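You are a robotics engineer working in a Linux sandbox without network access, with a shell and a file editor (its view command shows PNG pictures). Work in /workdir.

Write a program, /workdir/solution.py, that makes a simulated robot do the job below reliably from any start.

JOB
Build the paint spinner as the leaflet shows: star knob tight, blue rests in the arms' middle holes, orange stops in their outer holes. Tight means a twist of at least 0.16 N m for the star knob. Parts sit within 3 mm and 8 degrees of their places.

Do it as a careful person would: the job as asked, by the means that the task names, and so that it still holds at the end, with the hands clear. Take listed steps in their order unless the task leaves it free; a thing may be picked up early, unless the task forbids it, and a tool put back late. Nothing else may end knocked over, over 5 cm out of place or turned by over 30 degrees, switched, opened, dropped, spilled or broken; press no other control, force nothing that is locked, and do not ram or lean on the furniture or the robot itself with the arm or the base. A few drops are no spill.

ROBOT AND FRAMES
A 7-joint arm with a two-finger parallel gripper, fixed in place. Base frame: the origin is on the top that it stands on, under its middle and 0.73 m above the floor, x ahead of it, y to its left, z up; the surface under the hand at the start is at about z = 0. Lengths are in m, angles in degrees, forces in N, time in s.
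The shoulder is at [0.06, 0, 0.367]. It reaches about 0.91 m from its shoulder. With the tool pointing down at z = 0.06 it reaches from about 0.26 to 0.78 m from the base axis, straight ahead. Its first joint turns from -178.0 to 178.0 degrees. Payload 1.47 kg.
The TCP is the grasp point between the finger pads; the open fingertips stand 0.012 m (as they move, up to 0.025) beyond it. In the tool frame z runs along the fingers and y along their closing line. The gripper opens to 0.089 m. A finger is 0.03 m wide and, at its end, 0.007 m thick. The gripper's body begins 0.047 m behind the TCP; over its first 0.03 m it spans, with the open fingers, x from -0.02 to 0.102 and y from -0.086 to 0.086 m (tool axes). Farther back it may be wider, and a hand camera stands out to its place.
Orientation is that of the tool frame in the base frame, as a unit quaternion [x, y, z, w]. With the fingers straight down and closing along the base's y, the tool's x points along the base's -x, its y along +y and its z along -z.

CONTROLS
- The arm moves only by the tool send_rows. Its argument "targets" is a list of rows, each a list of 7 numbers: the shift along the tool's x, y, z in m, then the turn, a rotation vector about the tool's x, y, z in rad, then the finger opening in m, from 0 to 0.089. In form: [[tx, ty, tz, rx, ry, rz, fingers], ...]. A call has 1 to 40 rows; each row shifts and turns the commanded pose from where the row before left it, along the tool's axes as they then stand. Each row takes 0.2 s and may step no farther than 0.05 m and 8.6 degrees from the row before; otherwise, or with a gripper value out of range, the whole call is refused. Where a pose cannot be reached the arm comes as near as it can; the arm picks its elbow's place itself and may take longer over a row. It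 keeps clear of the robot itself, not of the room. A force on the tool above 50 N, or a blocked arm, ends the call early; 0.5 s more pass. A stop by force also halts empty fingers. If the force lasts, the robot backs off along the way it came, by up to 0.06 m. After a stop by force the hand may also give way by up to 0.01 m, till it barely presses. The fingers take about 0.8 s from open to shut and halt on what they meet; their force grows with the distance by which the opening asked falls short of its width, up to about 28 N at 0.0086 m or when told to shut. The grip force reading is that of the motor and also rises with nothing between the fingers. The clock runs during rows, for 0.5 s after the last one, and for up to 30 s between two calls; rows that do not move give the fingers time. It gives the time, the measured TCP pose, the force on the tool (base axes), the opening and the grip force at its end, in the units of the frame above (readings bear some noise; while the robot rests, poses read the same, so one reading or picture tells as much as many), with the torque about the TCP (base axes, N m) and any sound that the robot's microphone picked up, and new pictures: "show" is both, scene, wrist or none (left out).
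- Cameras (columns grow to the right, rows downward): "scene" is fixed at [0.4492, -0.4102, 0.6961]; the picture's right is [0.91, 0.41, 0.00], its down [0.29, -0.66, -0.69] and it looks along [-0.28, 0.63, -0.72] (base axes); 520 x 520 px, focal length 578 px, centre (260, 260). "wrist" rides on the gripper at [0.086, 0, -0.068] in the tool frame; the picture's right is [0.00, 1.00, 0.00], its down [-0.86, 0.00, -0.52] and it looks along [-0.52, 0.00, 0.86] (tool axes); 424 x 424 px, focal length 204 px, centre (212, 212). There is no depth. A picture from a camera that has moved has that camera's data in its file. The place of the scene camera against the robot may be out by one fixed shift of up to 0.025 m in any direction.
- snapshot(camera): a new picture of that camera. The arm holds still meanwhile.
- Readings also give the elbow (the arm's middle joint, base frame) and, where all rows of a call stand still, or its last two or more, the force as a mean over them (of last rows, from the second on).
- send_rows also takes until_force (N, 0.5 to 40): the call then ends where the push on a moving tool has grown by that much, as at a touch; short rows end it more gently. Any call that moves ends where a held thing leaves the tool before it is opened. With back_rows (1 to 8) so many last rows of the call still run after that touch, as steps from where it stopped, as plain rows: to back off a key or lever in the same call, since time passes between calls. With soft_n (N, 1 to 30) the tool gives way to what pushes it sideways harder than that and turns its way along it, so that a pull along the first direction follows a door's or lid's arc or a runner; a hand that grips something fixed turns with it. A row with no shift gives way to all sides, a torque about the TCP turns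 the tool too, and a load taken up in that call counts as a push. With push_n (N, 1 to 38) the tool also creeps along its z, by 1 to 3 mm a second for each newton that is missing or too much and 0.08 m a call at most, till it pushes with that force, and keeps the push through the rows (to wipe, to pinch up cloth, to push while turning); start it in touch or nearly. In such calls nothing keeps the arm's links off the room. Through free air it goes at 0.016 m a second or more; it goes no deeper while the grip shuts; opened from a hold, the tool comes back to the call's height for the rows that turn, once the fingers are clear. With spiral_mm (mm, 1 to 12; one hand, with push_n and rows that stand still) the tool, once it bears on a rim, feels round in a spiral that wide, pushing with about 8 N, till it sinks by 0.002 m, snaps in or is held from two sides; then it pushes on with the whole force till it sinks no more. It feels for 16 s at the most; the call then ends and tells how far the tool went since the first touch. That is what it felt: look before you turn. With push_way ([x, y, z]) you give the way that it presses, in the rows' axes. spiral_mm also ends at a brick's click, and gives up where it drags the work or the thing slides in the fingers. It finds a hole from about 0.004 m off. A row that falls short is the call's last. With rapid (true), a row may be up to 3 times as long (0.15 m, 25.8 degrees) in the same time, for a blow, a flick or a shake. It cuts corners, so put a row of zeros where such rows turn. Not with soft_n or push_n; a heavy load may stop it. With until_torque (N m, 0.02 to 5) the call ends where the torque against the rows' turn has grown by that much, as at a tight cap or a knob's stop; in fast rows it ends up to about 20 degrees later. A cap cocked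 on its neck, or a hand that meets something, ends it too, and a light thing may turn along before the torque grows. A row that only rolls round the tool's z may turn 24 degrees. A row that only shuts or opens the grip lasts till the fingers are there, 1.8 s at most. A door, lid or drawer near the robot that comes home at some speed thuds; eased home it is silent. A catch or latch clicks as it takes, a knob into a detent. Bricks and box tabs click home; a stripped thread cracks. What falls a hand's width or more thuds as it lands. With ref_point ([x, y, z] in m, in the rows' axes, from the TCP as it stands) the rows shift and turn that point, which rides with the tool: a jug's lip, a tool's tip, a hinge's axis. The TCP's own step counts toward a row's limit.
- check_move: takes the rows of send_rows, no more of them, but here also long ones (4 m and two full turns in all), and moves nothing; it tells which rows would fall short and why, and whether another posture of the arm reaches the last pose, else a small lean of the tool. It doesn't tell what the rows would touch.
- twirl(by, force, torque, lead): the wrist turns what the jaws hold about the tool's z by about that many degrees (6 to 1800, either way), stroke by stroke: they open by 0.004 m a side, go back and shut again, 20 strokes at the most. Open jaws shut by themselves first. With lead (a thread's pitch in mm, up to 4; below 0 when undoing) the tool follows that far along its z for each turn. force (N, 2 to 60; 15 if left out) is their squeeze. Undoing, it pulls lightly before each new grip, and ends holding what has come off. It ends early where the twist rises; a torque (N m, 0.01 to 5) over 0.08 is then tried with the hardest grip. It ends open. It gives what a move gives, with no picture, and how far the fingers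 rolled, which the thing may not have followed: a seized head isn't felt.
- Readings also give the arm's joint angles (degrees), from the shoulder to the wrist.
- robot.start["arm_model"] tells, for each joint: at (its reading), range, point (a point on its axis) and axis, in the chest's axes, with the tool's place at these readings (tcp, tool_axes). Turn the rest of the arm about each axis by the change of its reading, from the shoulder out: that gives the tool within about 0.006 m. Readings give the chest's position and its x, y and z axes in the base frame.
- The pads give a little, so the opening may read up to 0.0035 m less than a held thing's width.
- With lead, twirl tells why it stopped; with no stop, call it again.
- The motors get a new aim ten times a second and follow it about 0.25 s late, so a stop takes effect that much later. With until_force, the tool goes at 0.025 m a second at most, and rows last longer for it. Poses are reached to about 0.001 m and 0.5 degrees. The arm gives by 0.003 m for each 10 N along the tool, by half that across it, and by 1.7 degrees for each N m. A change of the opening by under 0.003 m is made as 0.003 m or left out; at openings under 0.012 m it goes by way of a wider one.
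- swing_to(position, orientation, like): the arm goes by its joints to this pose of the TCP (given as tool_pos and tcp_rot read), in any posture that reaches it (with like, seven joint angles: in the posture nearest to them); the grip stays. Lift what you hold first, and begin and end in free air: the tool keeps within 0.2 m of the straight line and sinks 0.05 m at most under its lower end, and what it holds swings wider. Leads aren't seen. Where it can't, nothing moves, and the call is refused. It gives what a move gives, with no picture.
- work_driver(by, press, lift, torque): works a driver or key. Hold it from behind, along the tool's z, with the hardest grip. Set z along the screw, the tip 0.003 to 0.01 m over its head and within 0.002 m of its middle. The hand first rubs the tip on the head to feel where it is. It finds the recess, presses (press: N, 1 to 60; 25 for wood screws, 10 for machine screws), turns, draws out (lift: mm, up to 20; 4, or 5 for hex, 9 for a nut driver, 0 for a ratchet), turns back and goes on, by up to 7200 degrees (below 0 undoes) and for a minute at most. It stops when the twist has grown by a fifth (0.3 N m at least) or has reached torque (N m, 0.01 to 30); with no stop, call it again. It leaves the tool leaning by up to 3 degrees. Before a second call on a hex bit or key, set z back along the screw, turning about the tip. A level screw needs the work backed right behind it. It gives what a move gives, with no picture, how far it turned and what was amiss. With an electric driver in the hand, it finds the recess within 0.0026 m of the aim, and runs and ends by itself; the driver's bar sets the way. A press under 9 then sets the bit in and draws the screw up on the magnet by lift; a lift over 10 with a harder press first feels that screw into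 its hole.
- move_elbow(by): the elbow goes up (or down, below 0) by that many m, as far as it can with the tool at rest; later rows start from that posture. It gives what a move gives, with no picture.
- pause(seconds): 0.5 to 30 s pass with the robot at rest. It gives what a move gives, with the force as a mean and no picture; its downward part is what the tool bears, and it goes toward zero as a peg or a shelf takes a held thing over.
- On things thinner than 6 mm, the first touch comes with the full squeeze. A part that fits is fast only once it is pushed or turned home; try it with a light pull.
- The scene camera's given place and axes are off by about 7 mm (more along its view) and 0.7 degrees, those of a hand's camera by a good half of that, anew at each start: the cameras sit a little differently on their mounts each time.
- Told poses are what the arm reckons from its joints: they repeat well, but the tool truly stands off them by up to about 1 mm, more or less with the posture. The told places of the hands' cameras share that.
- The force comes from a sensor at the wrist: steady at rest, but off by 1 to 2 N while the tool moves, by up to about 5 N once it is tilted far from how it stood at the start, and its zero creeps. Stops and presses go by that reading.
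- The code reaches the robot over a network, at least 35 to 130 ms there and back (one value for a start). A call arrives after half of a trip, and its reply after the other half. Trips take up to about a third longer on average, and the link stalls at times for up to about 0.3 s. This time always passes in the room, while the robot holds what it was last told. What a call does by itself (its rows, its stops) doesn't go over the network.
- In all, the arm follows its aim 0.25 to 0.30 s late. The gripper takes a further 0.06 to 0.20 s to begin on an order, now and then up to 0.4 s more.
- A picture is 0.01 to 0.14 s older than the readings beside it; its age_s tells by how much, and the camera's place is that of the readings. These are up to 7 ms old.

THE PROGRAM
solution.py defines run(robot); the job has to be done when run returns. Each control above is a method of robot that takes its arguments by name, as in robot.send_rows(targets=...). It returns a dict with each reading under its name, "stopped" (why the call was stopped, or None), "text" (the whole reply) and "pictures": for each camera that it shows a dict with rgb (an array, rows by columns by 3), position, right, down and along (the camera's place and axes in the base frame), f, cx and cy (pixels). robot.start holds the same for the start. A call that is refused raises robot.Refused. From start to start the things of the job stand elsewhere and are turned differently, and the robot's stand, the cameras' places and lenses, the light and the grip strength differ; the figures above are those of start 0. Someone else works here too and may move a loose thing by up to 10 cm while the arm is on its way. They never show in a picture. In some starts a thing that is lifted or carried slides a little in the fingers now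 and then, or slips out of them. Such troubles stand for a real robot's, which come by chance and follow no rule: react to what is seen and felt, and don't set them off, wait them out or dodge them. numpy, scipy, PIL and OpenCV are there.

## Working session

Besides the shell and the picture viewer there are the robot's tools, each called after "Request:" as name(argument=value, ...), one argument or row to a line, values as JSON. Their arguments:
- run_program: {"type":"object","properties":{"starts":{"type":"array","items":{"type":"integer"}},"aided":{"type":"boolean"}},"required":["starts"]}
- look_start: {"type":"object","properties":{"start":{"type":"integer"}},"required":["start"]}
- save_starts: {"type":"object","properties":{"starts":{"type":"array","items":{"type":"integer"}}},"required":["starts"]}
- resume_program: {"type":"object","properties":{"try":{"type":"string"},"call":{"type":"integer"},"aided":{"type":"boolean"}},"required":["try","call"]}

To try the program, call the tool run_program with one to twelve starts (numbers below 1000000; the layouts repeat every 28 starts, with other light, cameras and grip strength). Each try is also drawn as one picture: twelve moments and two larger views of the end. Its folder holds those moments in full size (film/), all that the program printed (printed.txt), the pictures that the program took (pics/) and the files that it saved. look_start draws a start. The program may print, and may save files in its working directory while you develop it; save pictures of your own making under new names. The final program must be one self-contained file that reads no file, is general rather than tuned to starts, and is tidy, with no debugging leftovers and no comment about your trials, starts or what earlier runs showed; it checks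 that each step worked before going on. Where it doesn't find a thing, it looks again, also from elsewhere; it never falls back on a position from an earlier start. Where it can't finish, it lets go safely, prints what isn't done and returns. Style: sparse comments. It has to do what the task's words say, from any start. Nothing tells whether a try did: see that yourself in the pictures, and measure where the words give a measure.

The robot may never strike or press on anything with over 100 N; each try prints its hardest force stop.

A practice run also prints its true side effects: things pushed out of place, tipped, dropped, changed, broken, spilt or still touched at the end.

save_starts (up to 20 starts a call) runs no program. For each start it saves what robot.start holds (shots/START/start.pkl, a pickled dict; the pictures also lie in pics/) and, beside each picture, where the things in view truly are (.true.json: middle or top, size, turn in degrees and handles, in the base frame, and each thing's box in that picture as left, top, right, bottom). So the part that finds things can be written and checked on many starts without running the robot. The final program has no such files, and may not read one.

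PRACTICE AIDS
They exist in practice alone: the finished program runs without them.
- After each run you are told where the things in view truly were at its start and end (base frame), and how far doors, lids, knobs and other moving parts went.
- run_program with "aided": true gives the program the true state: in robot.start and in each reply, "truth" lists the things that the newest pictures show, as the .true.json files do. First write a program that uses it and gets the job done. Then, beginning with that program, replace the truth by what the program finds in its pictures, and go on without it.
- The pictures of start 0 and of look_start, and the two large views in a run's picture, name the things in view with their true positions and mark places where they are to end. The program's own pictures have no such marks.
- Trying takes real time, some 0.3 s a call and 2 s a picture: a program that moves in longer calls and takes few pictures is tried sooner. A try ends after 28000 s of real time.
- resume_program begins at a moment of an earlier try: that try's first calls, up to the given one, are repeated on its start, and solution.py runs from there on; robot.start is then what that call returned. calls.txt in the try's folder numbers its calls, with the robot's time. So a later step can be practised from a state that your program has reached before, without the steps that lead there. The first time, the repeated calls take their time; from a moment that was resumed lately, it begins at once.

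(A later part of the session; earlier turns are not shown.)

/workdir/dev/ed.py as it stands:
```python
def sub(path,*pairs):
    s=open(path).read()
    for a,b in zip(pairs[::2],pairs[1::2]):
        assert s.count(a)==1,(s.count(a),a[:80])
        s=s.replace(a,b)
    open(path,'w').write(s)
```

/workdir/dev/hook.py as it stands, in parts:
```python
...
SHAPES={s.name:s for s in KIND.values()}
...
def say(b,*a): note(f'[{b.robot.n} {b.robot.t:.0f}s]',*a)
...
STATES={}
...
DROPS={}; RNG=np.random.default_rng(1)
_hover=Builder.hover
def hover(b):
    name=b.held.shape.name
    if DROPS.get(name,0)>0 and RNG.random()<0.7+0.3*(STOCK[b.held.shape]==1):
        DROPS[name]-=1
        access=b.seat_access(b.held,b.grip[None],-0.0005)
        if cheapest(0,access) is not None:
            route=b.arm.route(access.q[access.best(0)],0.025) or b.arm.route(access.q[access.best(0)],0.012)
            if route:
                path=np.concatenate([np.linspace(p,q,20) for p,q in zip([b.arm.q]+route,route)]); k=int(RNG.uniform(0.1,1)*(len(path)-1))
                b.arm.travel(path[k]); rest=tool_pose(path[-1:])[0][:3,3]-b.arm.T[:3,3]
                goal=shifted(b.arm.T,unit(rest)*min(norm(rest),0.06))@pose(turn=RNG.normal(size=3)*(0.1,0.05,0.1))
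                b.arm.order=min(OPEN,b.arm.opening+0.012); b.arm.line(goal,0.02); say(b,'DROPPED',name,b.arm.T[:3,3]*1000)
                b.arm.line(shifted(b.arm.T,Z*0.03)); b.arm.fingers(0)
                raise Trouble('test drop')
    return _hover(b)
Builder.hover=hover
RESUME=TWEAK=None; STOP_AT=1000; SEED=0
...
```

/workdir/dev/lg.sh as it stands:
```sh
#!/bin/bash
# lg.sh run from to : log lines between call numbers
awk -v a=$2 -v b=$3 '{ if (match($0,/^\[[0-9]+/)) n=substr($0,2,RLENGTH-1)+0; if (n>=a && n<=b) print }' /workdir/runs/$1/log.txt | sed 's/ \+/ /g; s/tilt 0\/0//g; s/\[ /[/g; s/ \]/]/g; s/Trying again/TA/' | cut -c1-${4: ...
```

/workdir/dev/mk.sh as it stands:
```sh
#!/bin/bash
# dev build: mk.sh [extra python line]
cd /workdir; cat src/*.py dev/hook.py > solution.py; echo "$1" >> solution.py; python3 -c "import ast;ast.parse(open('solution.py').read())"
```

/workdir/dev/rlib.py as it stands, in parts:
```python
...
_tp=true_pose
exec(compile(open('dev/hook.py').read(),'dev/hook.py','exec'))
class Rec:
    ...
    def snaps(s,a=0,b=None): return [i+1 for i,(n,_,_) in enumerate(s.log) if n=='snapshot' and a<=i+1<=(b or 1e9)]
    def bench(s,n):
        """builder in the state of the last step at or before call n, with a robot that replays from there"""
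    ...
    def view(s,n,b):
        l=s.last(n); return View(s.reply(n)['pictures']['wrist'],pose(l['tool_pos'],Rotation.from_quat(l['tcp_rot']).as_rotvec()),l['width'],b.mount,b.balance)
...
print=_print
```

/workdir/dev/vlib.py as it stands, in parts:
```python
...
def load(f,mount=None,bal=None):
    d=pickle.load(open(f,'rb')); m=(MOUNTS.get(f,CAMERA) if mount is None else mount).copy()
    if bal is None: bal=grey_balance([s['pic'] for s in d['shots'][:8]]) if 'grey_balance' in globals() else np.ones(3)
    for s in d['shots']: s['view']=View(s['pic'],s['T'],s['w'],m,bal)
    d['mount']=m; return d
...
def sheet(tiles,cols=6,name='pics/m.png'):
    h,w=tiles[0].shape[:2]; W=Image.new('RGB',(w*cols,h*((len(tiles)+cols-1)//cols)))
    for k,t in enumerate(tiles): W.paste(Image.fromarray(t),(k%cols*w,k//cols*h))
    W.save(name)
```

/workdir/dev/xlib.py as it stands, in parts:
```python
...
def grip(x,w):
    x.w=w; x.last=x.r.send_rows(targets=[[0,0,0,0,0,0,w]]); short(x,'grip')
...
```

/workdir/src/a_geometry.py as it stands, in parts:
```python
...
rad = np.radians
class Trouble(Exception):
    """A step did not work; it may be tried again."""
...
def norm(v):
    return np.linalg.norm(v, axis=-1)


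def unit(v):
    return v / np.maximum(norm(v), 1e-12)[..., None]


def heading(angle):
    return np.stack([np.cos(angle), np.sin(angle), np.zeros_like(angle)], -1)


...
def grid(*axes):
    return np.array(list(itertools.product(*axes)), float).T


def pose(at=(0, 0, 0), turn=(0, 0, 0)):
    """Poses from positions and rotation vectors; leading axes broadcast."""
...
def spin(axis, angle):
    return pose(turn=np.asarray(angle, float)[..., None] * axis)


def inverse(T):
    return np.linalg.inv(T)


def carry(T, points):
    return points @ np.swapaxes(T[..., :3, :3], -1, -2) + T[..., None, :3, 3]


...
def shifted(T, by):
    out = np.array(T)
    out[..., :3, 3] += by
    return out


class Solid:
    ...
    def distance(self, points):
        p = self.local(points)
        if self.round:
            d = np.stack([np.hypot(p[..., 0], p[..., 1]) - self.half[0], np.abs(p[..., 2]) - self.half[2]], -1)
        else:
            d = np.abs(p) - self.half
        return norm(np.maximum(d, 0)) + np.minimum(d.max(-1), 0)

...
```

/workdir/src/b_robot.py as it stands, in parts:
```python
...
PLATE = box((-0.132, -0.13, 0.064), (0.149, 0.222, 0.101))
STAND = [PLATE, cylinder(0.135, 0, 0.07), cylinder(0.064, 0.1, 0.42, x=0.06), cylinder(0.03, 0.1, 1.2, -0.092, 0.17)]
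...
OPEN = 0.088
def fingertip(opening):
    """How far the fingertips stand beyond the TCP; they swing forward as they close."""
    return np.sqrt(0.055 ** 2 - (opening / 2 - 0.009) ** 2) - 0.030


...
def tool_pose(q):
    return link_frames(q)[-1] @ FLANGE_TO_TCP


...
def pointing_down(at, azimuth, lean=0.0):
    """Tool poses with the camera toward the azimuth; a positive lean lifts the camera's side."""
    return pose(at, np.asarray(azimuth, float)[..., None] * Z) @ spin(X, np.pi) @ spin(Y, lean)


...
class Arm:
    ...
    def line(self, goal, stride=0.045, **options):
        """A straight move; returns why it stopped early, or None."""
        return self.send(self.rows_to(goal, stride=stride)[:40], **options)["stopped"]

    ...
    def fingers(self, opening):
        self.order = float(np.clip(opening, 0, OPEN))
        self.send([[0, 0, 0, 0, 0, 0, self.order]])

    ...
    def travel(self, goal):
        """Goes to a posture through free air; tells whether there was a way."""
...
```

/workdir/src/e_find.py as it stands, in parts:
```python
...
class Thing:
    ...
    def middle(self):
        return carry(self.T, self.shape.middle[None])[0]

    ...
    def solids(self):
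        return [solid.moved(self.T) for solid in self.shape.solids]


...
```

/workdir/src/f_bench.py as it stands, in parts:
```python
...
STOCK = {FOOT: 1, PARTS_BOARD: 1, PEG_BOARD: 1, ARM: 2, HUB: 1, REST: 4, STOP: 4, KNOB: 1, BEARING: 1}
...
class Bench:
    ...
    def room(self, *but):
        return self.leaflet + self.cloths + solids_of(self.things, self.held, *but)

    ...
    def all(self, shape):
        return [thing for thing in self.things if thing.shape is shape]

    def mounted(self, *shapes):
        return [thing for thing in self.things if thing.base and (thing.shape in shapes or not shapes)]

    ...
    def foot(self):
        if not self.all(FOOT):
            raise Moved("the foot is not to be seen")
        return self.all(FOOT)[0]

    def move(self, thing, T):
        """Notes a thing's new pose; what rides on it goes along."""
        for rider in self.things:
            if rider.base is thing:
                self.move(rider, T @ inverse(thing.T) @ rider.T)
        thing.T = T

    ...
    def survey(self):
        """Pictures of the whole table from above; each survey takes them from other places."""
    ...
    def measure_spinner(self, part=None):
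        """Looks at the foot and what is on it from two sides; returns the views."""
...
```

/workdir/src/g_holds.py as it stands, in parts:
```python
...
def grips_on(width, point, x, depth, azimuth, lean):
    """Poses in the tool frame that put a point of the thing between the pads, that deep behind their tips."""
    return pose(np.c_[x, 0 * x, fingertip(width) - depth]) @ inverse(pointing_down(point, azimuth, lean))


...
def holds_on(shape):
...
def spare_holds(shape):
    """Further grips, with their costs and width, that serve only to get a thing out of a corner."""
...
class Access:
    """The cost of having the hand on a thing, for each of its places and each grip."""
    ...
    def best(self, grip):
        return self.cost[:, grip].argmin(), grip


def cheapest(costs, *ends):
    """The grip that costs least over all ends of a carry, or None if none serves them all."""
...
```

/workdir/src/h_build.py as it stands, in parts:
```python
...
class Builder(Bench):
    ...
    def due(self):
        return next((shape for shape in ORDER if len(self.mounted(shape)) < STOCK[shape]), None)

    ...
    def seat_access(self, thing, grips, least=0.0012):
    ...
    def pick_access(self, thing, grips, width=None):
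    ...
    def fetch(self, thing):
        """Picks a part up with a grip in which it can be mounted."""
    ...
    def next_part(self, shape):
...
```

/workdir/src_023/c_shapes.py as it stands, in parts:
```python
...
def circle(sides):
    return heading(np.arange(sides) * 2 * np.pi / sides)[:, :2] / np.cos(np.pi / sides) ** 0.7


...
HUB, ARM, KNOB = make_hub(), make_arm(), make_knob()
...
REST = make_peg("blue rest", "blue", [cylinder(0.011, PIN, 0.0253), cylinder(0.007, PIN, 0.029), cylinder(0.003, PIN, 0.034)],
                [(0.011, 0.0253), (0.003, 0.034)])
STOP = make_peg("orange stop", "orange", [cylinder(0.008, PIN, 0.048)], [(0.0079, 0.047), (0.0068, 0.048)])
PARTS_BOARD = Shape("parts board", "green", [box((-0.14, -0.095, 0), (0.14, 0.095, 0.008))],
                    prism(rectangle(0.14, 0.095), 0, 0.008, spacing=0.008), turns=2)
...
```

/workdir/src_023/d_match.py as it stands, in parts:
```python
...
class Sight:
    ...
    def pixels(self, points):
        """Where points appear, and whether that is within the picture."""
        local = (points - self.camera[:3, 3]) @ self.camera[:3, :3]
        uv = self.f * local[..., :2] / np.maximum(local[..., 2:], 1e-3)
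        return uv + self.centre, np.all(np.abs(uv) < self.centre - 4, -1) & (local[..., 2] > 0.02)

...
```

```bash
cd /workdir; cat > dev/t34.py <<'E'
exec(open('dev/rlib.py').read())
import matplotlib; 
E
python3 -c "import matplotlib; print(matplotlib.__version__)"; ls runs | tail -30; ls runs/026_start49 runs/026_start49/film
```

```text
019_start1
019_start2
020_start0
021_start1
021_start13
021_start14
021_start16
021_start2
021_start23
022_start23
023_start16
023_start19
023_start20
023_start22
023_start3
023_start4
023_start7
023_start9
024_start9
025_start9
026_start33
026_start34
026_start36
026_start38
026_start39
026_start40
026_start43
026_start45
026_start46
026_start49
runs/026_start49:
calls.txt
film
film.png
log.txt
pics
printed.txt
rec.pkl
solution.py

runs/026_start49/film:
00_0s.png
01_54s.png
02_89s.png
03_130s.png
04_185s.png
05_229s.png
06_321s.png
07_465s.png
08_686s.png
09_949s.png
10_1058s.png
11_1174s.pngTraceback (most recent call last):
  File "<string>", line 1, in <module>
    import matplotlib; print(matplotlib.__version__)
    ^^^^^^^^^^^^^^^^^
ModuleNotFoundError: No module named 'matplotlib'
```

View /workdir/runs/026_start49/film/08_686s.png

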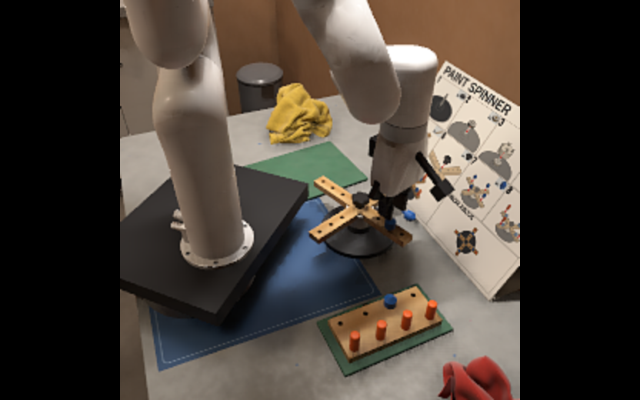

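```bash
cd /workdir; cat > dev/t34.py <<'E'
exec(open('dev/rlib.py').read())
# map of where a dropped peg can be gripped
def families(b,th):
    out=[]
    grips,costs=holds_on(th.shape)
    if cheapest(costs,b.pick_access(th,grips)) is not None: return 0
    for k,(g,c,w) in enumerate(spare_holds(th.shape),1):
        if cheapest(c,b.pick_access(th,g,w)) is not None: return k
    if hasattr(b,'drag_plan') and b.drag_plan(th): return 5
    return -1
def draw(b,pts):
    S=1400; im=np.full((900,900,3),255,'u1')
    P=lambda p:(int(450-(p[1]-0.12)*S),int(450-(p[0]-0.28)*S))
    yy,xx=np.mgrid[0:900:3,0:900:3]; G=np.dstack([0.28+(450-yy)/S,0.12+(450-xx)/S,0*xx])
    small=np.full((300,300,3),255,'u1')
    for z,c in ((0.066,215),(0.004,170)):
        d=np.min([s.distance(G+Z*z) for s in STAND+b.room()],0); small[d<0]=c
    im=cv2.resize(small,(900,900),interpolation=0)
    for p,ax,k in pts:
        c={0:(0,170,0),1:(0,0,255),2:(0,190,190),3:(0,0,0),4:(120,120,0),5:(255,140,0),-1:(255,0,0)}[k]
        cv2.line(im,P(p-ax*0.006),P(p+ax*0.006),c,2); cv2.circle(im,P(p+ax*0.006),3,c,-1)
    return im
name,n,shape=sys.argv[1],int(sys.argv[2]),SHAPES[sys.argv[3]]
r=Rec(name); b=r.bench(n); th=b.next_part(shape); rng=np.random.default_rng(0); pts=[]; t0=time.time()
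others=STAND+b.room(th)
while len(pts)<int(sys.argv[4]):
    p=np.r_[b.foot.T[:2,3]+rng.uniform(-0.22,0.22,2)+(0.05,-0.03),0]
    z=0.01 if norm(p-b.foot.T[:3,3])<0.078 else 0.008 if b.all(PARTS_BOARD)[0].solids[0].distance(p+Z*0.004)<0 else 0
    T=pose(p+Z*(z+shape.radius))@spin(Z,rng.uniform(0,7))@spin(Y,np.pi/2)@pose(-shape.middle)
    d=min(s.distance(carry(T,shape.points)).min()+0.005*(s in b.leaflet) for s in others)
    if d<-0.0007: continue
    th.T=T; pts.append((p,T[:3,2],families(b,th)))
print(time.time()-t0,{k:sum(q[2]==k for q in pts) for k in range(-1,6)})
Image.fromarray(draw(b,pts)).save('pics/m.png')
E
export OMP_NUM_THREADS=1 OPENBLAS_NUM_THREADS=1; python3 dev/t34.py 026_start49 390 'blue rest' 600
```

```text
115.10440731048584 {-1: 205, 0: 354, 1: 24, 2: 17, 3: 0, 4: 0, 5: 0}
```

View /workdir/pics/m.png

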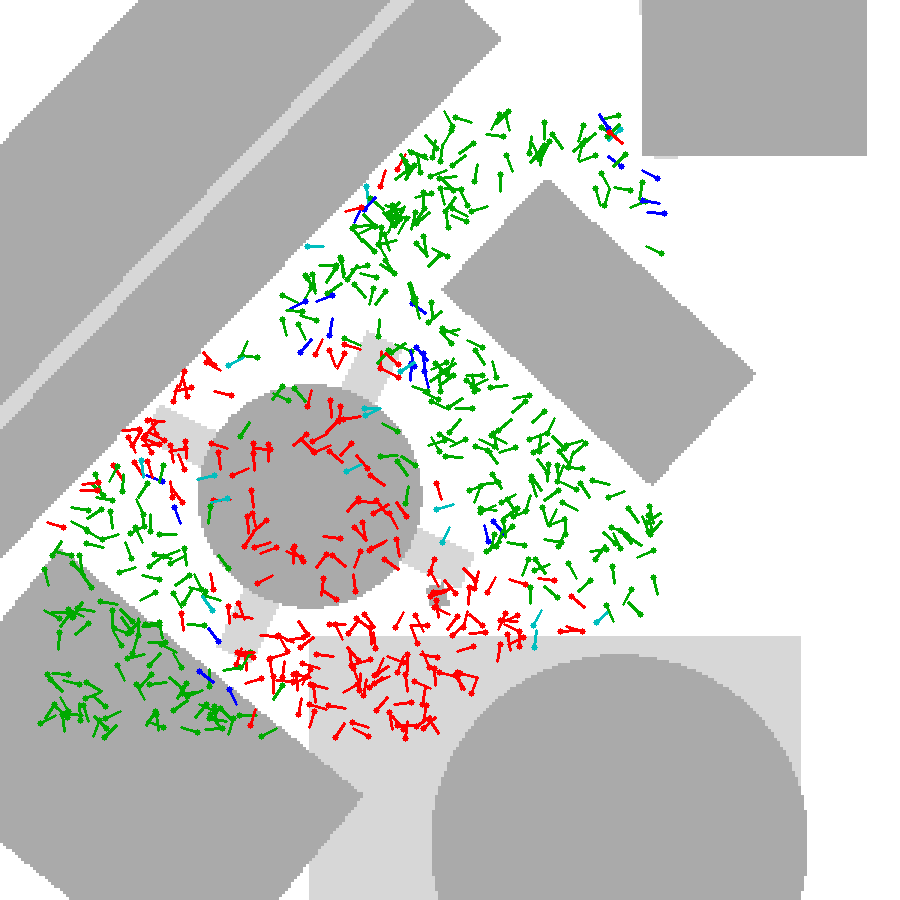

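```bash
cd /workdir; cat > dev/t35.py <<'E'
exec(open('dev/rlib.py').read())
src=open('dev/t34.py').read(); exec(src[src.index('def draw'):src.index('name,n,shape')])
def way_back(tools,rise):
    lifted=shifted(tools,np.multiply.outer(rise,Z)); return lifted,shifted(lifted,-0.05*tools[...,:3,2])
WAY=way_out
def pinches(th):
    points=carry(th.T,th.shape.points)
    for az in rad(np.arange(0,180,15)):
        side=heading(az+np.pi/2); ext=points@side; width=np.ptp(ext)
        centre=th.middle+side*((ext.max()+ext.min())/2-th.middle@side)
        x,depth,turn,lean=grid((0,-0.005,0.005,-0.01,0.01),(0.002,0.006),(0,np.pi),rad(np.arange(-75,76,15)))
        yield grips_on(width,centre,x,depth,az+turn,lean)@th.T,40*np.abs(x)-100*depth+1,width
def ordinary(b,th,rise=None):
    g,c=holds_on(th.shape); a=b.pick_access(th,g)
    if rise: a.rise=rise
    return cheapest(c,a) is not None
def pinch(b,th,rise):
    return any(cheapest(c,Access(w,th.T[None],g,b.room(th),rise)) is not None for g,c,w in pinches(th))
def touch(b,th,rise):
    top=th.middle+Z*th.shape.radius
    x,az,lean,asl=grid((0,-0.012,0.012),rad(np.arange(0,360,15)),rad(np.arange(-60,61,15)),rad([0,-25,25]))
    tools=pointing_down(top,az,lean)@spin(X,asl)@pose(np.c_[-x,0*x,0*x-fingertip(0)])
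    return cheapest(0*x,Access(0,th.T[None],inverse(tools)@th.T,b.room(th),rise)) is not None
def turned(b,th,f):
    hub=b.mounted(HUB)[0]; T0=hub.T; c=b.foot.T[:3,3]
    for a in (10,-10,18,-18,30,-30,45,-45):
        b.move(hub,pose(c,Z*rad(a))@pose(-c)@T0)
        ok=min(s.distance(carry(t.T,t.shape.points)).min() for t in b.mounted(ARM,REST,STOP) for s in STAND+b.leaflet)>0.002 and f()
        b.move(hub,T0)
        if ok: return True
    return False
name,n,shape=sys.argv[1],int(sys.argv[2]),SHAPES[sys.argv[3]]
r=Rec(name); b=r.bench(n); th=b.next_part(shape); rng=np.random.default_rng(0); pts=[]; t0=time.time(); R=[]; total=0
others=STAND+b.room(th)
while len(pts)<int(sys.argv[4]):
    p=np.r_[b.foot.T[:2,3]+rng.uniform(-0.18,0.18,2)+(0.03,0),0]
    z=0.01 if norm(p-b.foot.T[:3,3])<0.078 else 0.008 if b.all(PARTS_BOARD)[0].solids[0].distance(p+Z*0.004)<0 else 0
    T=pose(p+Z*(z+shape.radius))@spin(Z,rng.uniform(0,7))@spin(Y,np.pi/2)@pose(-shape.middle)
    d=min(s.distance(carry(T,shape.points)).min()+0.005*(s in b.leaflet) for s in others)
    if d<-0.0007 or PLATE.distance(p+Z*0.08)<-0.015: continue
    th.T=T; way_out=WAY; total+=1
    if ordinary(b,th): continue
    res=[pinch(b,th,0.02),turned(b,th,lambda:ordinary(b,th))]
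    way_out=way_back
    res+=[ordinary(b,th,0.006),pinch(b,th,0.006),touch(b,th,0.006)]
    res+=[res[2] or res[3] or turned(b,th,lambda:ordinary(b,th,0.006) or pinch(b,th,0.006))]
    R.append(res); pts.append((p,T[:3,2],0 if res[2] or res[3] else 1 if res[5] else 5 if res[4] else -1))
R=np.array(R); print(time.time()-t0,total,len(R),'pinch,turn,ord-back,pinch-back,touch,all',R.sum(0))
Image.fromarray(draw(b,pts)).save('pics/m.png')
E
export OMP_NUM_THREADS=1 OPENBLAS_NUM_THREADS=1; python3 dev/t35.py 026_start49 390 'blue rest' 100
```

```text
351.30909419059753 213 100 pinch,turn,ord-back,pinch-back,touch,all [30 33 12 40 75 69]
```

View /workdir/pics/m.png

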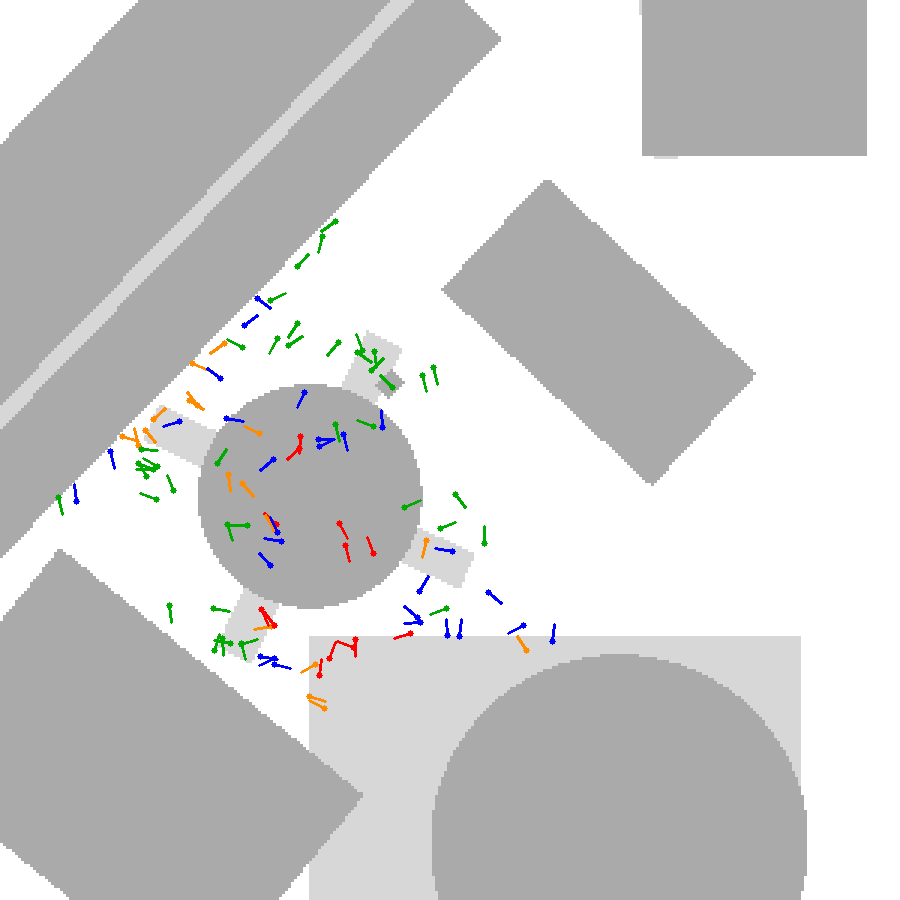

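```bash
cd /workdir; for s in 33 34 36 38 40; do grep -h "MOUNTED star" runs/026_start$s/log.txt; done; cat > dev/scatter.py <<'E'
def TWEAK(b):
    def build():
        for shape in (REST,STOP)*4:
            th=b.next_part(shape); DROPS[shape.name]=9
            b.fetch(th)
            while True:
                try: RNG.random(); DROPS['x']=0; drop(b)
                except Trouble: break
            b.held=None; b.arm.load=b.arm.load[:0]; b.things.remove(th); b.retreat=None
            b.arm.fingers(0.03)
    b.build=build
E
python3 - <<'E'
exec(open('dev/ed.py').read())
sub('dev/hook.py',"""def hover(b):
    name=b.held.shape.name
    if DROPS.get(name,0)>0 and RNG.random()<0.7+0.3*(STOCK[b.held.shape]==1):
        DROPS[name]-=1
        access=b.seat_access(b.held,b.grip[None],-0.0005)
        if cheapest(0,access) is not None:
            route=b.arm.route(access.q[access.best(0)],0.025) or b.arm.route(access.q[access.best(0)],0.012)
            if route:
                path=np.concatenate([np.linspace(p,q,20) for p,q in zip([b.arm.q]+route,route)]); k=int(RNG.uniform(0.1,1)*(len(path)-1))
                b.arm.travel(path[k]); rest=tool_pose(path[-1:])[0][:3,3]-b.arm.T[:3,3]
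                goal=shifted(b.arm.T,unit(rest)*min(norm(rest),0.06))@pose(turn=RNG.normal(size=3)*(0.1,0.05,0.1))
                b.arm.order=min(OPEN,b.arm.opening+0.012); b.arm.line(goal,0.02); say(b,'DROPPED',name,b.arm.T[:3,3]*1000)
                b.arm.line(shifted(b.arm.T,Z*0.03)); b.arm.fingers(0)
                raise Trouble('test drop')
    return _hover(b)
""","""def drop(b):
    name=b.held.shape.name
    access=b.seat_access(b.held,b.grip[None],-0.0005)
    if cheapest(0,access) is not None:
        access.cost+=RNG.uniform(0,30,access.cost.shape)*(name in SCATTER)
        route=b.arm.route(access.q[access.best(0)],0.025) or b.arm.route(access.q[access.best(0)],0.012)
        if route:
            path=np.concatenate([np.linspace(p,q,int(5+100*norm(tool_pose(p[None])[0,:3,3]-tool_pose(q[None])[0,:3,3]))) for p,q in zip([b.arm.q]+route,route)]); k=int(RNG.uniform(DROP_FROM,1)*(len(path)-1))
            b.arm.travel(path[k]); rest=tool_pose(path[-1:])[0][:3,3]-b.arm.T[:3,3]
            goal=shifted(b.arm.T,unit(rest)*min(norm(rest),0.06))@pose(turn=RNG.normal(size=3)*(0.1,0.05,0.1))
            b.arm.order=min(OPEN,b.arm.opening+0.012); b.arm.line(goal,0.02); say(b,'DROPPED',name,b.arm.T[:3,3]*1000)
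            b.arm.line(shifted(b.arm.T,Z*0.03)); b.arm.fingers(0)
            raise Trouble('test drop')
SCATTER=(); DROP_FROM=0.1
def hover(b):
    name=b.held.shape.name
    if DROPS.get(name,0)>0 and RNG.random()<0.7+0.3*(STOCK[b.held.shape]==1):
        DROPS[name]-=1; drop(b)
    return _hover(b)
""")
E
cat > dev/scatter.py <<'E'
SCATTER=('blue rest','orange stop')
def TWEAK(b):
    def build():
        for shape in (REST,STOP)*4:
            th=b.next_part(shape)
            try: b.fetch(th); drop(b)
            except Trouble as e: print(e)
            b.held=None; b.arm.load=b.arm.load[:0]; b.retreat=None
            if th in b.things: b.things.remove(th)
            b.arm.fingers(0.03)
        b.measure_spinner()
    b.build=build
E
```

```text
[248 514s] MOUNTED star knob
[237 538s] MOUNTED star knob
[239 514s] MOUNTED star knob
[246 568s] MOUNTED star knob
[244 554s] MOUNTED star knob
```

```bash
cd /workdir; cat > dev/scatter.py <<'E'
SCATTER=('blue rest','orange stop')
_st=Builder.step
def step2(b):
    if b.due() is not REST: return _st(b)
    for shape in (REST,STOP)*4:
        th=b.next_part(shape)
        try: b.fetch(th); drop(b)
        except Trouble as e: print(e)
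        b.held=None; b.arm.load=b.arm.load[:0]; b.retreat=None
        if th in b.things: b.things.remove(th)
        b.arm.fingers(0.03)
    b.survey(); STATES[b.robot.n]=STATES[max(STATES)]
    raise KeyboardInterrupt
Builder.step=step2
E
dev/mk.sh "$(cat dev/scatter.py)"
```

```text
(no output)
```

Request:
run_program(
  starts=[28,30,52,53,54,55],
  aided=true,
)

```text
start 28: the program ran to its end; ended at 782 s after 440 calls; force stops 0; side effects: none; picture: runs/027_start28/film.png
truly, at the start (base frame, m): spinner foot middle [0.226, 0.184, 0.043], turned -45.0 degrees; spinner hub middle [0.124, 0.365, 0.024], turned 102.0 degrees; spinner arm middle [0.004, 0.406, 0.015], turned 56.0 degrees; spinner arm middle [0.05, 0.375, 0.015], turned 56.0 degrees; blue canvas rest middle [0.354, -0.089, 0.017], turned 137.0 degrees; blue canvas rest middle [0.33, 0.018, 0.027], turned -45.0 degrees; blue canvas rest middle [0.363, 0.052, 0.027], turned -45.0 degrees; blue canvas rest middle [0.482, 0.064, 0.017], turned -54.0 degrees; orange canvas stop middle [0.331, -0.051, 0.034], turned -45.0 degrees; orange canvas stop middle [0.365, -0.017, 0.034], turned -45.0 degrees; orange canvas stop middle [0.399, 0.017, 0.034], turned -45.0 degrees; orange canvas stop middle [0.445, 0.091, 0.024], turned -88.0 degrees; star knob middle [0.229, 0.385, 0.012], turned 83.0 degrees; red tea towel middle [0.56, -0.097, 0.019], its own corners [[0.561, -0.046, 0.001], [0.475, -0.085, 0.024], [0.479, -0.14, 0.003], [0.655, -0.185, 0.001]], 33% lying open; peg board middle [0.364, 0.018, 0.011], turned -45.0 degrees
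truly, at the end (base frame, m): spinner foot middle [0.257, 0.215, 0.043], turned -45.0 degrees; spinner hub middle [0.257, 0.215, 0.052], turned 60.0 degrees; spinner arm middle [0.258, 0.215, 0.065], turned 60.0 degrees; spinner arm middle [0.258, 0.215, 0.065], turned -30.0 degrees; blue canvas rest middle [0.554, 0.153, 0.011], turned -164.0 degrees; blue canvas rest middle [0.252, 0.006, 0.011], turned -76.0 degrees; blue canvas rest middle [0.341, 0.265, 0.011], turned -91.0 degrees; blue canvas rest middle [0.478, 0.18, 0.011], turned 109.0 degrees; orange canvas stop middle [0.321, 0.295, 0.008], turned 26.0 degrees; orange canvas stop middle [0.363, 0.129, 0.024], turned -32.0 degrees; orange canvas stop middle [0.435, 0.243, 0.008], turned -146.0 degrees; orange canvas stop middle [0.387, 0.153, 0.008], turned -62.0 degrees; star knob middle [0.257, 0.215, 0.085], turned 18.0 degrees
test drop
test drop
test drop
test drop
test drop
test drop
test drop
test drop
END calls 440 pictures 81

start 30: the program ran to its end; ended at 982 s after 684 calls; force stops 0; side effects: none; picture: runs/027_start30/film.png
truly, at the start (base frame, m): spinner foot middle [0.226, 0.184, 0.043], turned -45.0 degrees; thrust bearing middle [0.023, 0.27, 0.013], turned -55.0 degrees; spinner hub middle [0.111, 0.316, 0.024], turned -22.0 degrees; spinner arm middle [0.024, 0.425, 0.015], turned 35.0 degrees; spinner arm middle [0.056, 0.379, 0.015], turned 35.0 degrees; blue canvas rest middle [0.252, -0.025, 0.017], turned 80.0 degrees; blue canvas rest middle [0.33, 0.018, 0.027], turned -45.0 degrees; blue canvas rest middle [0.363, 0.052, 0.027], turned -45.0 degrees; blue canvas rest middle [0.361, 0.108, 0.017], turned 159.0 degrees; orange canvas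 stop middle [0.331, -0.051, 0.034], turned -45.0 degrees; orange canvas stop middle [0.365, -0.017, 0.034], turned -45.0 degrees; orange canvas stop middle [0.399, 0.017, 0.034], turned -45.0 degrees; orange canvas stop middle [0.457, 0.11, 0.008], turned 135.0 degrees; star knob middle [0.216, 0.376, 0.02], turned -70.0 degrees; spinner leaflet middle [0.385, 0.43, 0.133], turned -46.0 degrees
truly, at the end (base frame, m): spinner foot middle [0.245, 0.218, 0.043], turned -45.0 degrees; spinner hub middle [0.244, 0.218, 0.052], turned -42.0 degrees; spinner arm middle [0.245, 0.218, 0.065], turned 48.0 degrees; spinner arm middle [0.211, 0.299, 0.013], turned 21.0 degrees; blue canvas rest middle [0.252, -0.025, 0.017], turned 80.0 degrees; blue canvas rest middle [0.33, 0.018, 0.027], turned -45.0 degrees; blue canvas rest middle [0.363, 0.052, 0.027], turned -45.0 degrees; blue canvas rest middle [0.361, 0.108, 0.017], turned 159.0 degrees; orange canvas stop middle [0.331, -0.051, 0.034], turned -45.0 degrees; orange canvas stop middle [0.365, -0.017, 0.034], turned -45.0 degrees; orange canvas stop middle [0.399, 0.017, 0.034], turned -45.0 degrees; orange canvas stop middle [0.457, 0.11, 0.008], turned 135.0 degrees; star knob middle [0.216, 0.376, 0.02], turned -70.0 degrees; spinner leaflet middle [0.385, 0.43, 0.133], turned -46.0 degrees; peg board middle [0.364, 0.018, 0.011], turned -45.0 degrees; spinner parts board middle [0.063, 0.369, 0.004], turned -55.0 degrees
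Trying again: the arm stopped on its way: the held thing left the tool; the commanded pose is now the measured one
Trying again: the fingers missed the foot
Not mounted: 1 arm, 1 star knob, 4 blue rest, 4 orange stop.
END calls 684 pictures 139

start 52: the program ran to its end; ended at 737 s after 418 calls; force stops 0; side effects: none; picture: runs/027_start52/film.png
truly, at the start (base frame, m): spinner foot middle [0.226, 0.184, 0.043], turned -45.0 degrees; thrust bearing middle [0.038, 0.253, 0.013], turned -41.0 degrees; spinner hub middle [0.109, 0.299, 0.024], turned -58.0 degrees; spinner arm middle [0.002, 0.403, 0.015], turned 49.0 degrees; spinner arm middle [0.044, 0.367, 0.015], turned 49.0 degrees; blue canvas rest middle [0.356, -0.076, 0.017], turned 54.0 degrees; blue canvas rest middle [0.33, 0.018, 0.027], turned -45.0 degrees; blue canvas rest middle [0.363, 0.052, 0.027], turned -45.0 degrees; blue canvas rest middle [0.42, 0.102, 0.025], turned 44.0 degrees; orange canvas stop middle [0.331, -0.051, 0.034], turned -45.0 degrees; orange canvas stop middle [0.365, -0.017, 0.034], turned -45.0 degrees; orange canvas stop middle [0.399, 0.017, 0.034], turned -45.0 degrees; orange canvas stop middle [0.38, 0.13, 0.024], turned -18.0 degrees; star knob middle [0.242, 0.386, 0.012], turned -91.0 degrees; spinner parts board middle [0.053, 0.359, 0.004], turned -41.0 degrees; spinner leaflet middle [0.419, 0.424, 0.133], turned -46.0 degrees
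truly, at the end (base frame, m): spinner foot middle [0.248, 0.222, 0.043], turned -45.0 degrees; spinner hub middle [0.248, 0.222, 0.052], turned -110.0 degrees; spinner arm middle [0.248, 0.222, 0.065], turned 70.0 degrees; spinner arm middle [0.248, 0.222, 0.065], turned -20.0 degrees; blue canvas rest middle [0.378, -0.066, 0.014], turned 40.0 degrees; blue canvas rest middle [0.298, 0.114, 0.011], turned 5.0 degrees; blue canvas rest middle [0.017, -0.117, 0.014], turned -92.0 degrees; blue canvas rest middle [0.42, 0.102, 0.025], turned 44.0 degrees; orange canvas stop middle [0.402, 0.084, 0.03], turned -105.0 degrees; orange canvas stop middle [0.116, 0.015, 0.008], turned -165.0 degrees; orange canvas stop middle [0.222, 0.235, 0.096], turned -61.0 degrees; orange canvas stop middle [0.379, 0.129, 0.024], turned -3.0 degrees; star knob middle [0.248, 0.222, 0.085], turned -120.0 degrees
test drop
test drop
test drop
test drop
the fingers met something on their way to the blue rest
test drop
test drop
test drop
END calls 418 pictures 82

start 53: the program ran to its end; ended at 758 s after 416 calls; force stops 0; side effects: none; picture: runs/027_start53/film.png
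truly, at the start (base frame, m): spinner foot middle [0.226, 0.184, 0.043], turned -45.0 degrees; spinner hub middle [0.073, 0.332, 0.024], turned -47.0 degrees; spinner arm middle [-0.004, 0.428, 0.015], turned 43.0 degrees; spinner arm middle [0.034, 0.387, 0.015], turned 43.0 degrees; blue canvas rest middle [0.243, -0.015, 0.017], turned 142.0 degrees; blue canvas rest middle [0.33, 0.018, 0.027], turned -45.0 degrees; blue canvas rest middle [0.363, 0.052, 0.027], turned -45.0 degrees; blue canvas rest middle [0.397, 0.086, 0.027], turned -45.0 degrees; orange canvas stop middle [0.331, -0.051, 0.034], turned -45.0 degrees; orange canvas stop middle [0.365, -0.017, 0.034], turned -45.0 degrees; orange canvas stop middle [0.399, 0.017, 0.034], turned -45.0 degrees; orange canvas stop middle [0.433, 0.051, 0.034], turned -45.0 degrees; star knob middle [0.17, 0.433, 0.02], turned 115.0 degrees; spinner leaflet middle [0.391, 0.471, 0.133], turned -45.0 degrees; spinner parts board middle [0.042, 0.379, 0.004], turned -47.0 degrees
truly, at the end (base frame, m): spinner foot middle [0.256, 0.213, 0.043], turned -44.0 degrees; spinner hub middle [0.256, 0.213, 0.052], turned -119.0 degrees; spinner arm middle [0.256, 0.213, 0.065], turned 62.0 degrees; spinner arm middle [0.256, 0.213, 0.065], turned -30.0 degrees; blue canvas rest middle [0.306, 0.184, 0.083], turned 48.0 degrees; blue canvas rest middle [0.194, 0.247, 0.089], turned -79.0 degrees; blue canvas rest middle [0.391, 0.286, 0.011], turned 77.0 degrees; blue canvas rest middle [0.554, 0.283, 0.011], turned 55.0 degrees; orange canvas stop middle [0.331, -0.051, 0.034], turned -60.0 degrees; orange canvas stop middle [0.22, 0.241, 0.096], turned -17.0 degrees; orange canvas stop middle [0.337, 0.131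, 0.008], turned 43.0 degrees; orange canvas stop middle [0.353, 0.202, 0.008], turned 152.0 degrees; star knob middle [0.256, 0.213, 0.085], turned 92.0 degrees
test drop
test drop
test drop
test drop
test drop
test drop
test drop
test drop
END calls 416 pictures 82

start 54: the program ran to its end; ended at 722 s after 418 calls; force stops 0; side effects: none; picture: runs/027_start54/film.png
truly, at the start (base frame, m): spinner foot middle [0.226, 0.184, 0.043], turned -45.0 degrees; spinner hub middle [0.093, 0.313, 0.024], turned -50.0 degrees; spinner arm middle [0.021, 0.413, 0.015], turned 40.0 degrees; spinner arm middle [0.057, 0.371, 0.015], turned 40.0 degrees; blue canvas rest middle [0.314, -0.094, 0.017], turned 99.0 degrees; blue canvas rest middle [0.331, 0.013, 0.027], turned -42.0 degrees; blue canvas rest middle [0.436, 0.001, 0.017], turned -50.0 degrees; blue canvas rest middle [0.395, 0.084, 0.027], turned -42.0 degrees; orange canvas stop middle [0.336, -0.056, 0.034], turned -42.0 degrees; orange canvas stop middle [0.368, -0.02, 0.034], turned -42.0 degrees; orange canvas stop middle [0.4, 0.015, 0.034], turned -42.0 degrees; orange canvas stop middle [0.456, 0.109, 0.008], turned 132.0 degrees; star knob middle [0.177, 0.339, 0.02], turned 132.0 degrees; spinner leaflet middle [0.509, 0.278, 0.133], turned -48.0 degrees; peg board middle [0.366, 0.014, 0.011], turned -42.0 degrees; spinner parts board middle [0.065, 0.362, 0.004], turned -50.0 degrees
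truly, at the end (base frame, m): spinner foot middle [0.256, 0.214, 0.043], turned -46.0 degrees; spinner hub middle [0.255, 0.214, 0.052], turned -120.0 degrees; spinner arm middle [0.256, 0.213, 0.065], turned 61.0 degrees; spinner arm middle [0.256, 0.214, 0.065], turned -29.0 degrees; blue canvas rest middle [0.229, -0.123, 0.011], turned -33.0 degrees; blue canvas rest middle [0.29, 0.094, 0.011], turned -46.0 degrees; blue canvas rest middle [0.367, 0.27, 0.011], turned 39.0 degrees; blue canvas rest middle [0.351, 0.204, 0.011], turned 128.0 degrees; orange canvas stop middle [0.307, 0.136, 0.008], turned -33.0 degrees; orange canvas stop middle [0.372, 0.055, 0.046], turned 3.0 degrees; orange canvas stop middle [0.41, 0.229, 0.008], turned 25.0 degrees; orange canvas stop middle [0.487, 0.076, 0.008], turned -44.0 degrees; star knob middle [0.256, 0.214, 0.085], turned 112.0 degrees
test drop
test drop
test drop
test drop
test drop
test drop
test drop
test drop
END calls 418 pictures 83

start 55: the program ran to its end; ended at 781 s after 426 calls; force stops 0; side effects: none; picture: runs/027_start55/film.png
truly, at the start (base frame, m): spinner foot middle [0.226, 0.184, 0.043], turned -45.0 degrees; thrust bearing middle [0.033, 0.248, 0.013], turned -47.0 degrees; spinner hub middle [0.116, 0.289, 0.024], turned 128.0 degrees; spinner arm middle [0.028, 0.426, 0.015], turned 48.0 degrees; spinner arm middle [0.051, 0.36, 0.015], turned 43.0 degrees; blue canvas rest middle [0.241, -0.025, 0.017], turned -109.0 degrees; blue canvas rest middle [0.394, -0.047, 0.017], turned 131.0 degrees; blue canvas rest middle [0.363, 0.052, 0.027], turned -45.0 degrees; blue canvas rest middle [0.399, 0.147, 0.017], turned 111.0 degrees; orange canvas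 stop middle [0.331, -0.051, 0.034], turned -45.0 degrees; orange canvas stop middle [0.365, -0.017, 0.034], turned -45.0 degrees; orange canvas stop middle [0.399, 0.017, 0.034], turned -45.0 degrees; orange canvas stop middle [0.433, 0.051, 0.034], turned -45.0 degrees; star knob middle [0.183, 0.396, 0.02], turned 86.0 degrees; spinner leaflet middle [0.383, 0.457, 0.133], turned -44.0 degrees; peg board middle [0.364, 0.018, 0.011], turned -45.0 degrees
truly, at the end (base frame, m): spinner foot middle [0.285, 0.209, 0.043], turned -45.0 degrees; spinner hub middle [0.286, 0.209, 0.052], turned 120.0 degrees; spinner arm middle [0.285, 0.209, 0.065], turned 31.0 degrees; spinner arm middle [0.286, 0.209, 0.065], turned 120.0 degrees; blue canvas rest middle [0.331, 0.137, 0.083], turned 65.0 degrees; blue canvas rest middle [0.256, 0.115, 0.011], turned 71.0 degrees; blue canvas rest middle [0.148, 0.48, 0.014], turned 178.0 degrees; blue canvas rest middle [0.437, 0.142, 0.011], turned -136.0 degrees; orange canvas stop middle [0.276, 0.1, 0.008], turned 150.0 degrees; orange canvas stop middle [0.458, 0.233, 0.008], turned -161.0 degrees; orange canvas stop middle [0.379, 0.268, 0.008], turned 25.0 degrees; orange canvas stop middle [0.468, 0.131, 0.008], turned -47.0 degrees; star knob middle [0.285, 0.209, 0.085], turned 65.0 degrees
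Trying again: the fingers missed the foot
test drop
test drop
test drop
test drop
test drop
test drop
test drop
test drop
END calls 426 pictures 87
```

```bash
cd /workdir; dev/lg.sh 027_start30 100 330 190 | head -70; echo; dev/lg.sh 027_start55 30 110 190 | head -20
```

```text
[102 183s] grasp hub tool az 68 lean 0 side -0 grip [0.3 0. 25.8] pitch 0.0 w 0.0549
[108 190s] in hand 0.57 err [0.7 0.8 1.5] tilt 1/0 yaw -0.2 tool az 65 lean -0 side 0 grip [0.7 -0. 26.5] pitch 0.1 w 0.0549
[108 190s] spinner 1 True err [-0.5 -1.2 0.] 
[121 210s] lower True 1.5 [0.7, 1.1, 0.8] [0. -0. 0.]
[128 219s] spinner 2 True err [-0.3 -1.1 0.1] 
[128 219s] seat hub 0.8 0.49 err [-0.1 -0.3 0.4]  yaw -0.5 true [245. 217. 52.]
[128 219s] MOUNTED hub
[132 225s] identify arm 2 0.73 err [-0.3 -0.7 0.5]  yaw 0.2 true [24. 425. 15.]
[136 230s] confirm err [-0.1 -0.8 0.4]  yaw 0.1 true [24. 425. 15.]
[140 237s] grasp arm tool az 35 lean 0 side -0 grip [45.4 -0. 26.7] pitch 0.0 w 0.0279
[146 244s] in hand 0.66 err [-0.6 -0.4 0.2]  yaw -0.3 tool az 65 lean 0 side 0 grip [45.3 -0.3 26.7] pitch 0.1 w 0.0279
[146 244s] spinner 1 True err [-0.5 -1.3 0.2] |err [-0.6 -0.5 0.4]  yaw -0.6
[154 257s] lower True 0.0 [-0.4, 0.1, 1.6] [0. -0. 0.]
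[161 267s] spinner 2 True err [-0.2 -1. 0.1] |err [-0.3 -0.1 -0.4] tilt 1/0 yaw -0.1
[161 267s] seat arm -0.1 0.67 err [-0.5 -0.2 0.1]  yaw 0.0 true [245. 217. 65.]
[161 267s] MOUNTED arm
[165 273s] identify arm 2 0.74 err [-0. -0.9 0.7] tilt 180/180 yaw 0.2 true [56. 379. 15.]
[169 280s] confirm err [0. -0.9 0.7] tilt 180/180 yaw 0.2 true [56. 379. 15.]
[173 286s] grasp arm tool az 35 lean 0 side -0 grip [44.4 0. 13.1] pitch 180.0 w 0.0279
 stop 176 swing_to the held thing left the tool; the commanded pose i [0.9, 0.3, 0.3] [0.1849, 0.2646, 0.1694]
>>> TA: the arm stopped on its way: the held thing left the tool; the commanded pose is now the measured one
[191 305s] spinner 7 True err [-0.1 -0.1 1.4] |err [-0.2 -0.5 1.3] tilt 1/0 yaw -0.7
[196 318s] spinner 2 True err [-0.3 -1.1 0.1] |err [-0.4 -0.7 0.4] tilt 1/0 yaw -0.3
[200 324s] spinner 4 True err [-0.1 -1. 0.4] |err [-0.6 -0.8 0.4]  yaw -0.5
[200 324s] inspected 0 0
[200 324s] stock {} leaflet 3 cloths 7
[204 339s] spinner 2 True err [-0. -0.8 0.2] |err [-0.4 -0.4 0.3]  yaw -0.5
[208 343s] confirm err [-0.2 -0.9 0.2]  true [245. 218. 43.]
>>> TA: the fingers missed the foot
[222 363s] spinner 2 True err [-0.2 -0.9 0.2] |err [-0.6 -0.4 0.3] tilt 1/0 yaw -0.4
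[226 366s] confirm err [-0.2 -0.6 0.2]  true [245. 218. 43.]
>>> TA: the fingers missed the foot
[237 383s] spinner 2 True err [-0.3 -0.9 0.1] |err [-0.6 -0.6 0.1] tilt 1/0 yaw -0.5
[241 387s] confirm err [-0.5 -0.9 0.2]  true [245. 218. 43.]
>>> TA: the fingers missed the foot
[252 404s] spinner 2 True err [-0.3 -0.9 -0.] |err [-0.7 -0.6 -0.2]  yaw -0.4
[256 407s] confirm err [-0.5 -1. -0.1]  true [245. 218. 43.]
>>> TA: the fingers missed the foot
[267 424s] spinner 2 True err [-0.2 -0.8 0.1] |err [-0.6 -0.4 0.2]  yaw -0.2
[271 428s] confirm err [-0.4 -0.9 0.2]  true [245. 218. 43.]
>>> TA: the fingers missed the foot
[282 444s] spinner 2 True err [-0.7 -0.4 0.2] |err [-0.9 -0.5 0.2]  yaw -0.1
[286 448s] confirm err [-0.6 -0.8 0.1]  true [245. 218. 43.]
>>> TA: the fingers missed the foot
[297 465s] spinner 2 True err [-0.5 0. 0.1] |err [-0.7 -0.2 0.2] tilt 1/0 yaw -0.0
[301 469s] confirm err [-0.2 -0.6 0.3]  true [245. 218. 43.]
>>> TA: the fingers missed the foot
[313 486s] spinner 2 True err [-0.6 -0.5 0.1] |err [-0.7 -0.6 0.1] tilt 1/0 yaw -0.1
[317 490s] confirm err [-0.5 -0.6 0.1]  true [245. 218. 43.]
>>> TA: the fingers missed the foot

[33 75s] identify foot 2 0.37 err [-3.1 -1. 1.6]  true [226. 184. 43.]
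[33 75s] camera [-3.3 -7.4 -2.8] [-0.3 0.1 -0.3]
[33 75s] stock {} leaflet 3 cloths 6
[37 94s] spinner 2 True err [0.2 -0.7 0.8] 
[41 98s] confirm err [0.4 -0.6 0.6]  true [226. 184. 43.]
>>> TA: the fingers missed the foot
[56 120s] spinner 2 False err [-58.6 -25.6 0.6] 
[56 120s] spinner 1 True err [0.9 0.5 0.9] 
[60 126s] spinner 2 True err [0.6 0.1 0.6] 
[64 133s] identify bearing 2 0.51 err [0.2 -0.5 0.4]  true [33. 248. 13.]
[69 138s] confirm err [0.5 -0.8 0.6]  true [33. 248. 13.]
[77 148s] grasp bearing tool az 91 lean -15 side 1 grip [6.7 0. 29.] pitch -15.0 w 0.0332
[83 155s] in hand 0.73 err [-0.4 -1. 0.3]  tool az 45 lean -15 side 0 grip [6.1 0. 29.3] pitch -14.8 w 0.0332
[83 155s] spinner 1 True err [-0. 0.1 0.8] 
[88 167s] lower True -0.2 [0.0, -0.5, 0.4] [0. -0. 0.]
[95 177s] spinner 2 True err [0.2 0.2 0.7] 
[95 177s] seat bearing -0.3 0.61 err [0.2 -0.4 0.4]  true [285. 210. 31.]
[95 177s] MOUNTED bearing
[99 182s] identify hub 2 0.50 err [0.9 -0.1 1.]  yaw 0.1 true [116. 289. 24.]
[101 185s] identify hub 3 0.47 err [0.6 -0.3 0.7]  yaw 0.0 true [116. 289. 24.]
```

View /workdir/runs/027_start30/film.png

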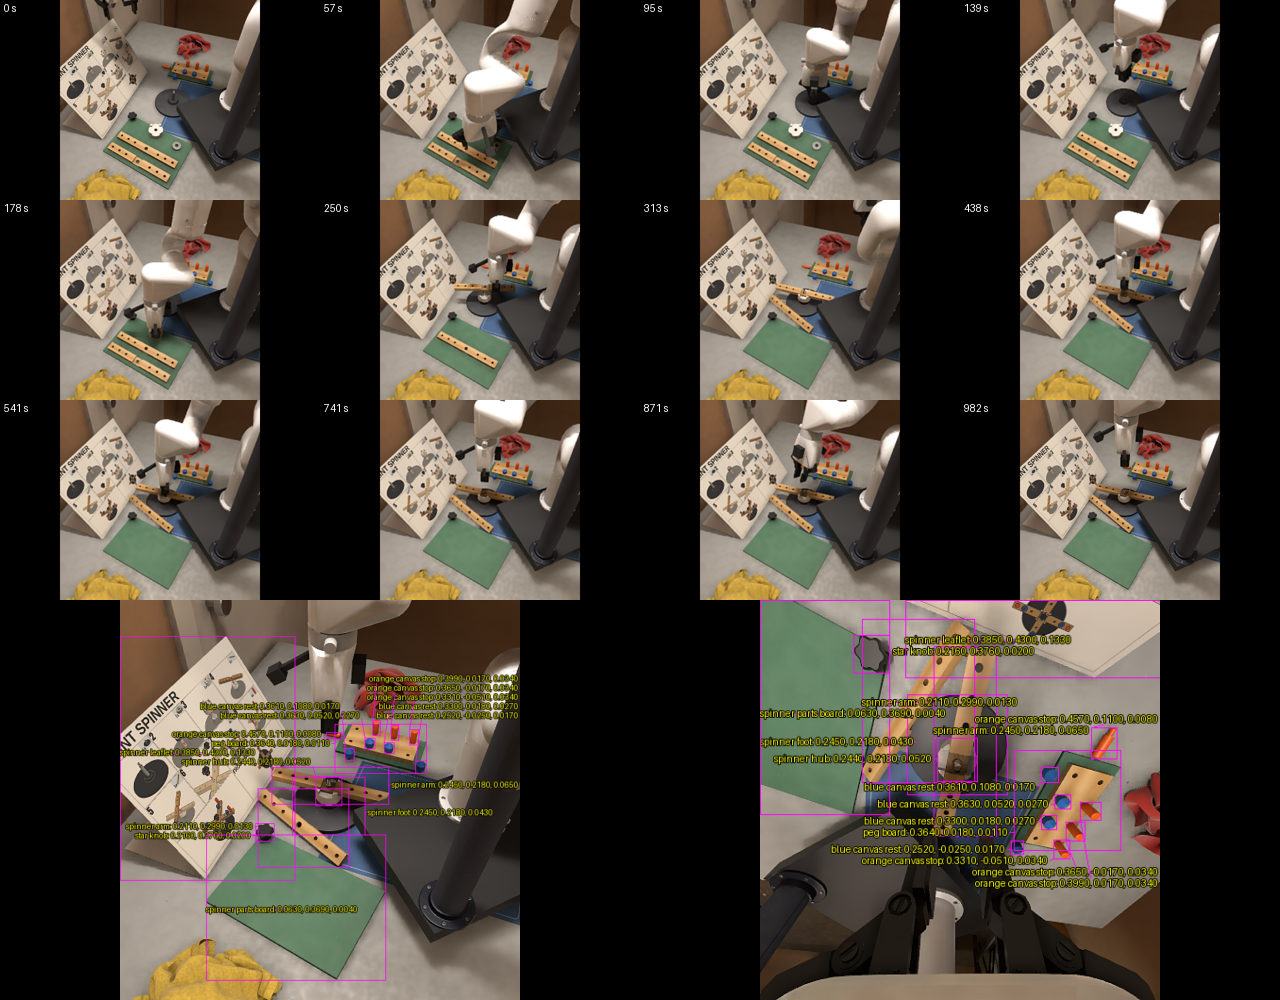

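```bash
cd /workdir; cat > dev/t36.py <<'E'
exec(open('dev/rlib.py').read())
r=Rec('027_start52'); b=r.bench(418); tiles=[]
for n in r.snaps(398):
    v=r.view(n,b); im=np.ascontiguousarray((np.clip(v.fine/255,0,1)**0.6*255).astype('u1'))
    for R,c in ((0.135,(255,0,0)),(0.105,(0,255,0))):
        uv,ok=v.pixels(R*heading(rad(np.arange(0,360,6))))
        for p in uv[ok]: cv2.circle(im,(int(p[0]),int(p[1])),1,c,-1)
    tiles.append(im)
sheet(tiles[:6],3); print(len(tiles))
E
python3 dev/t36.py
```

```text
7
```

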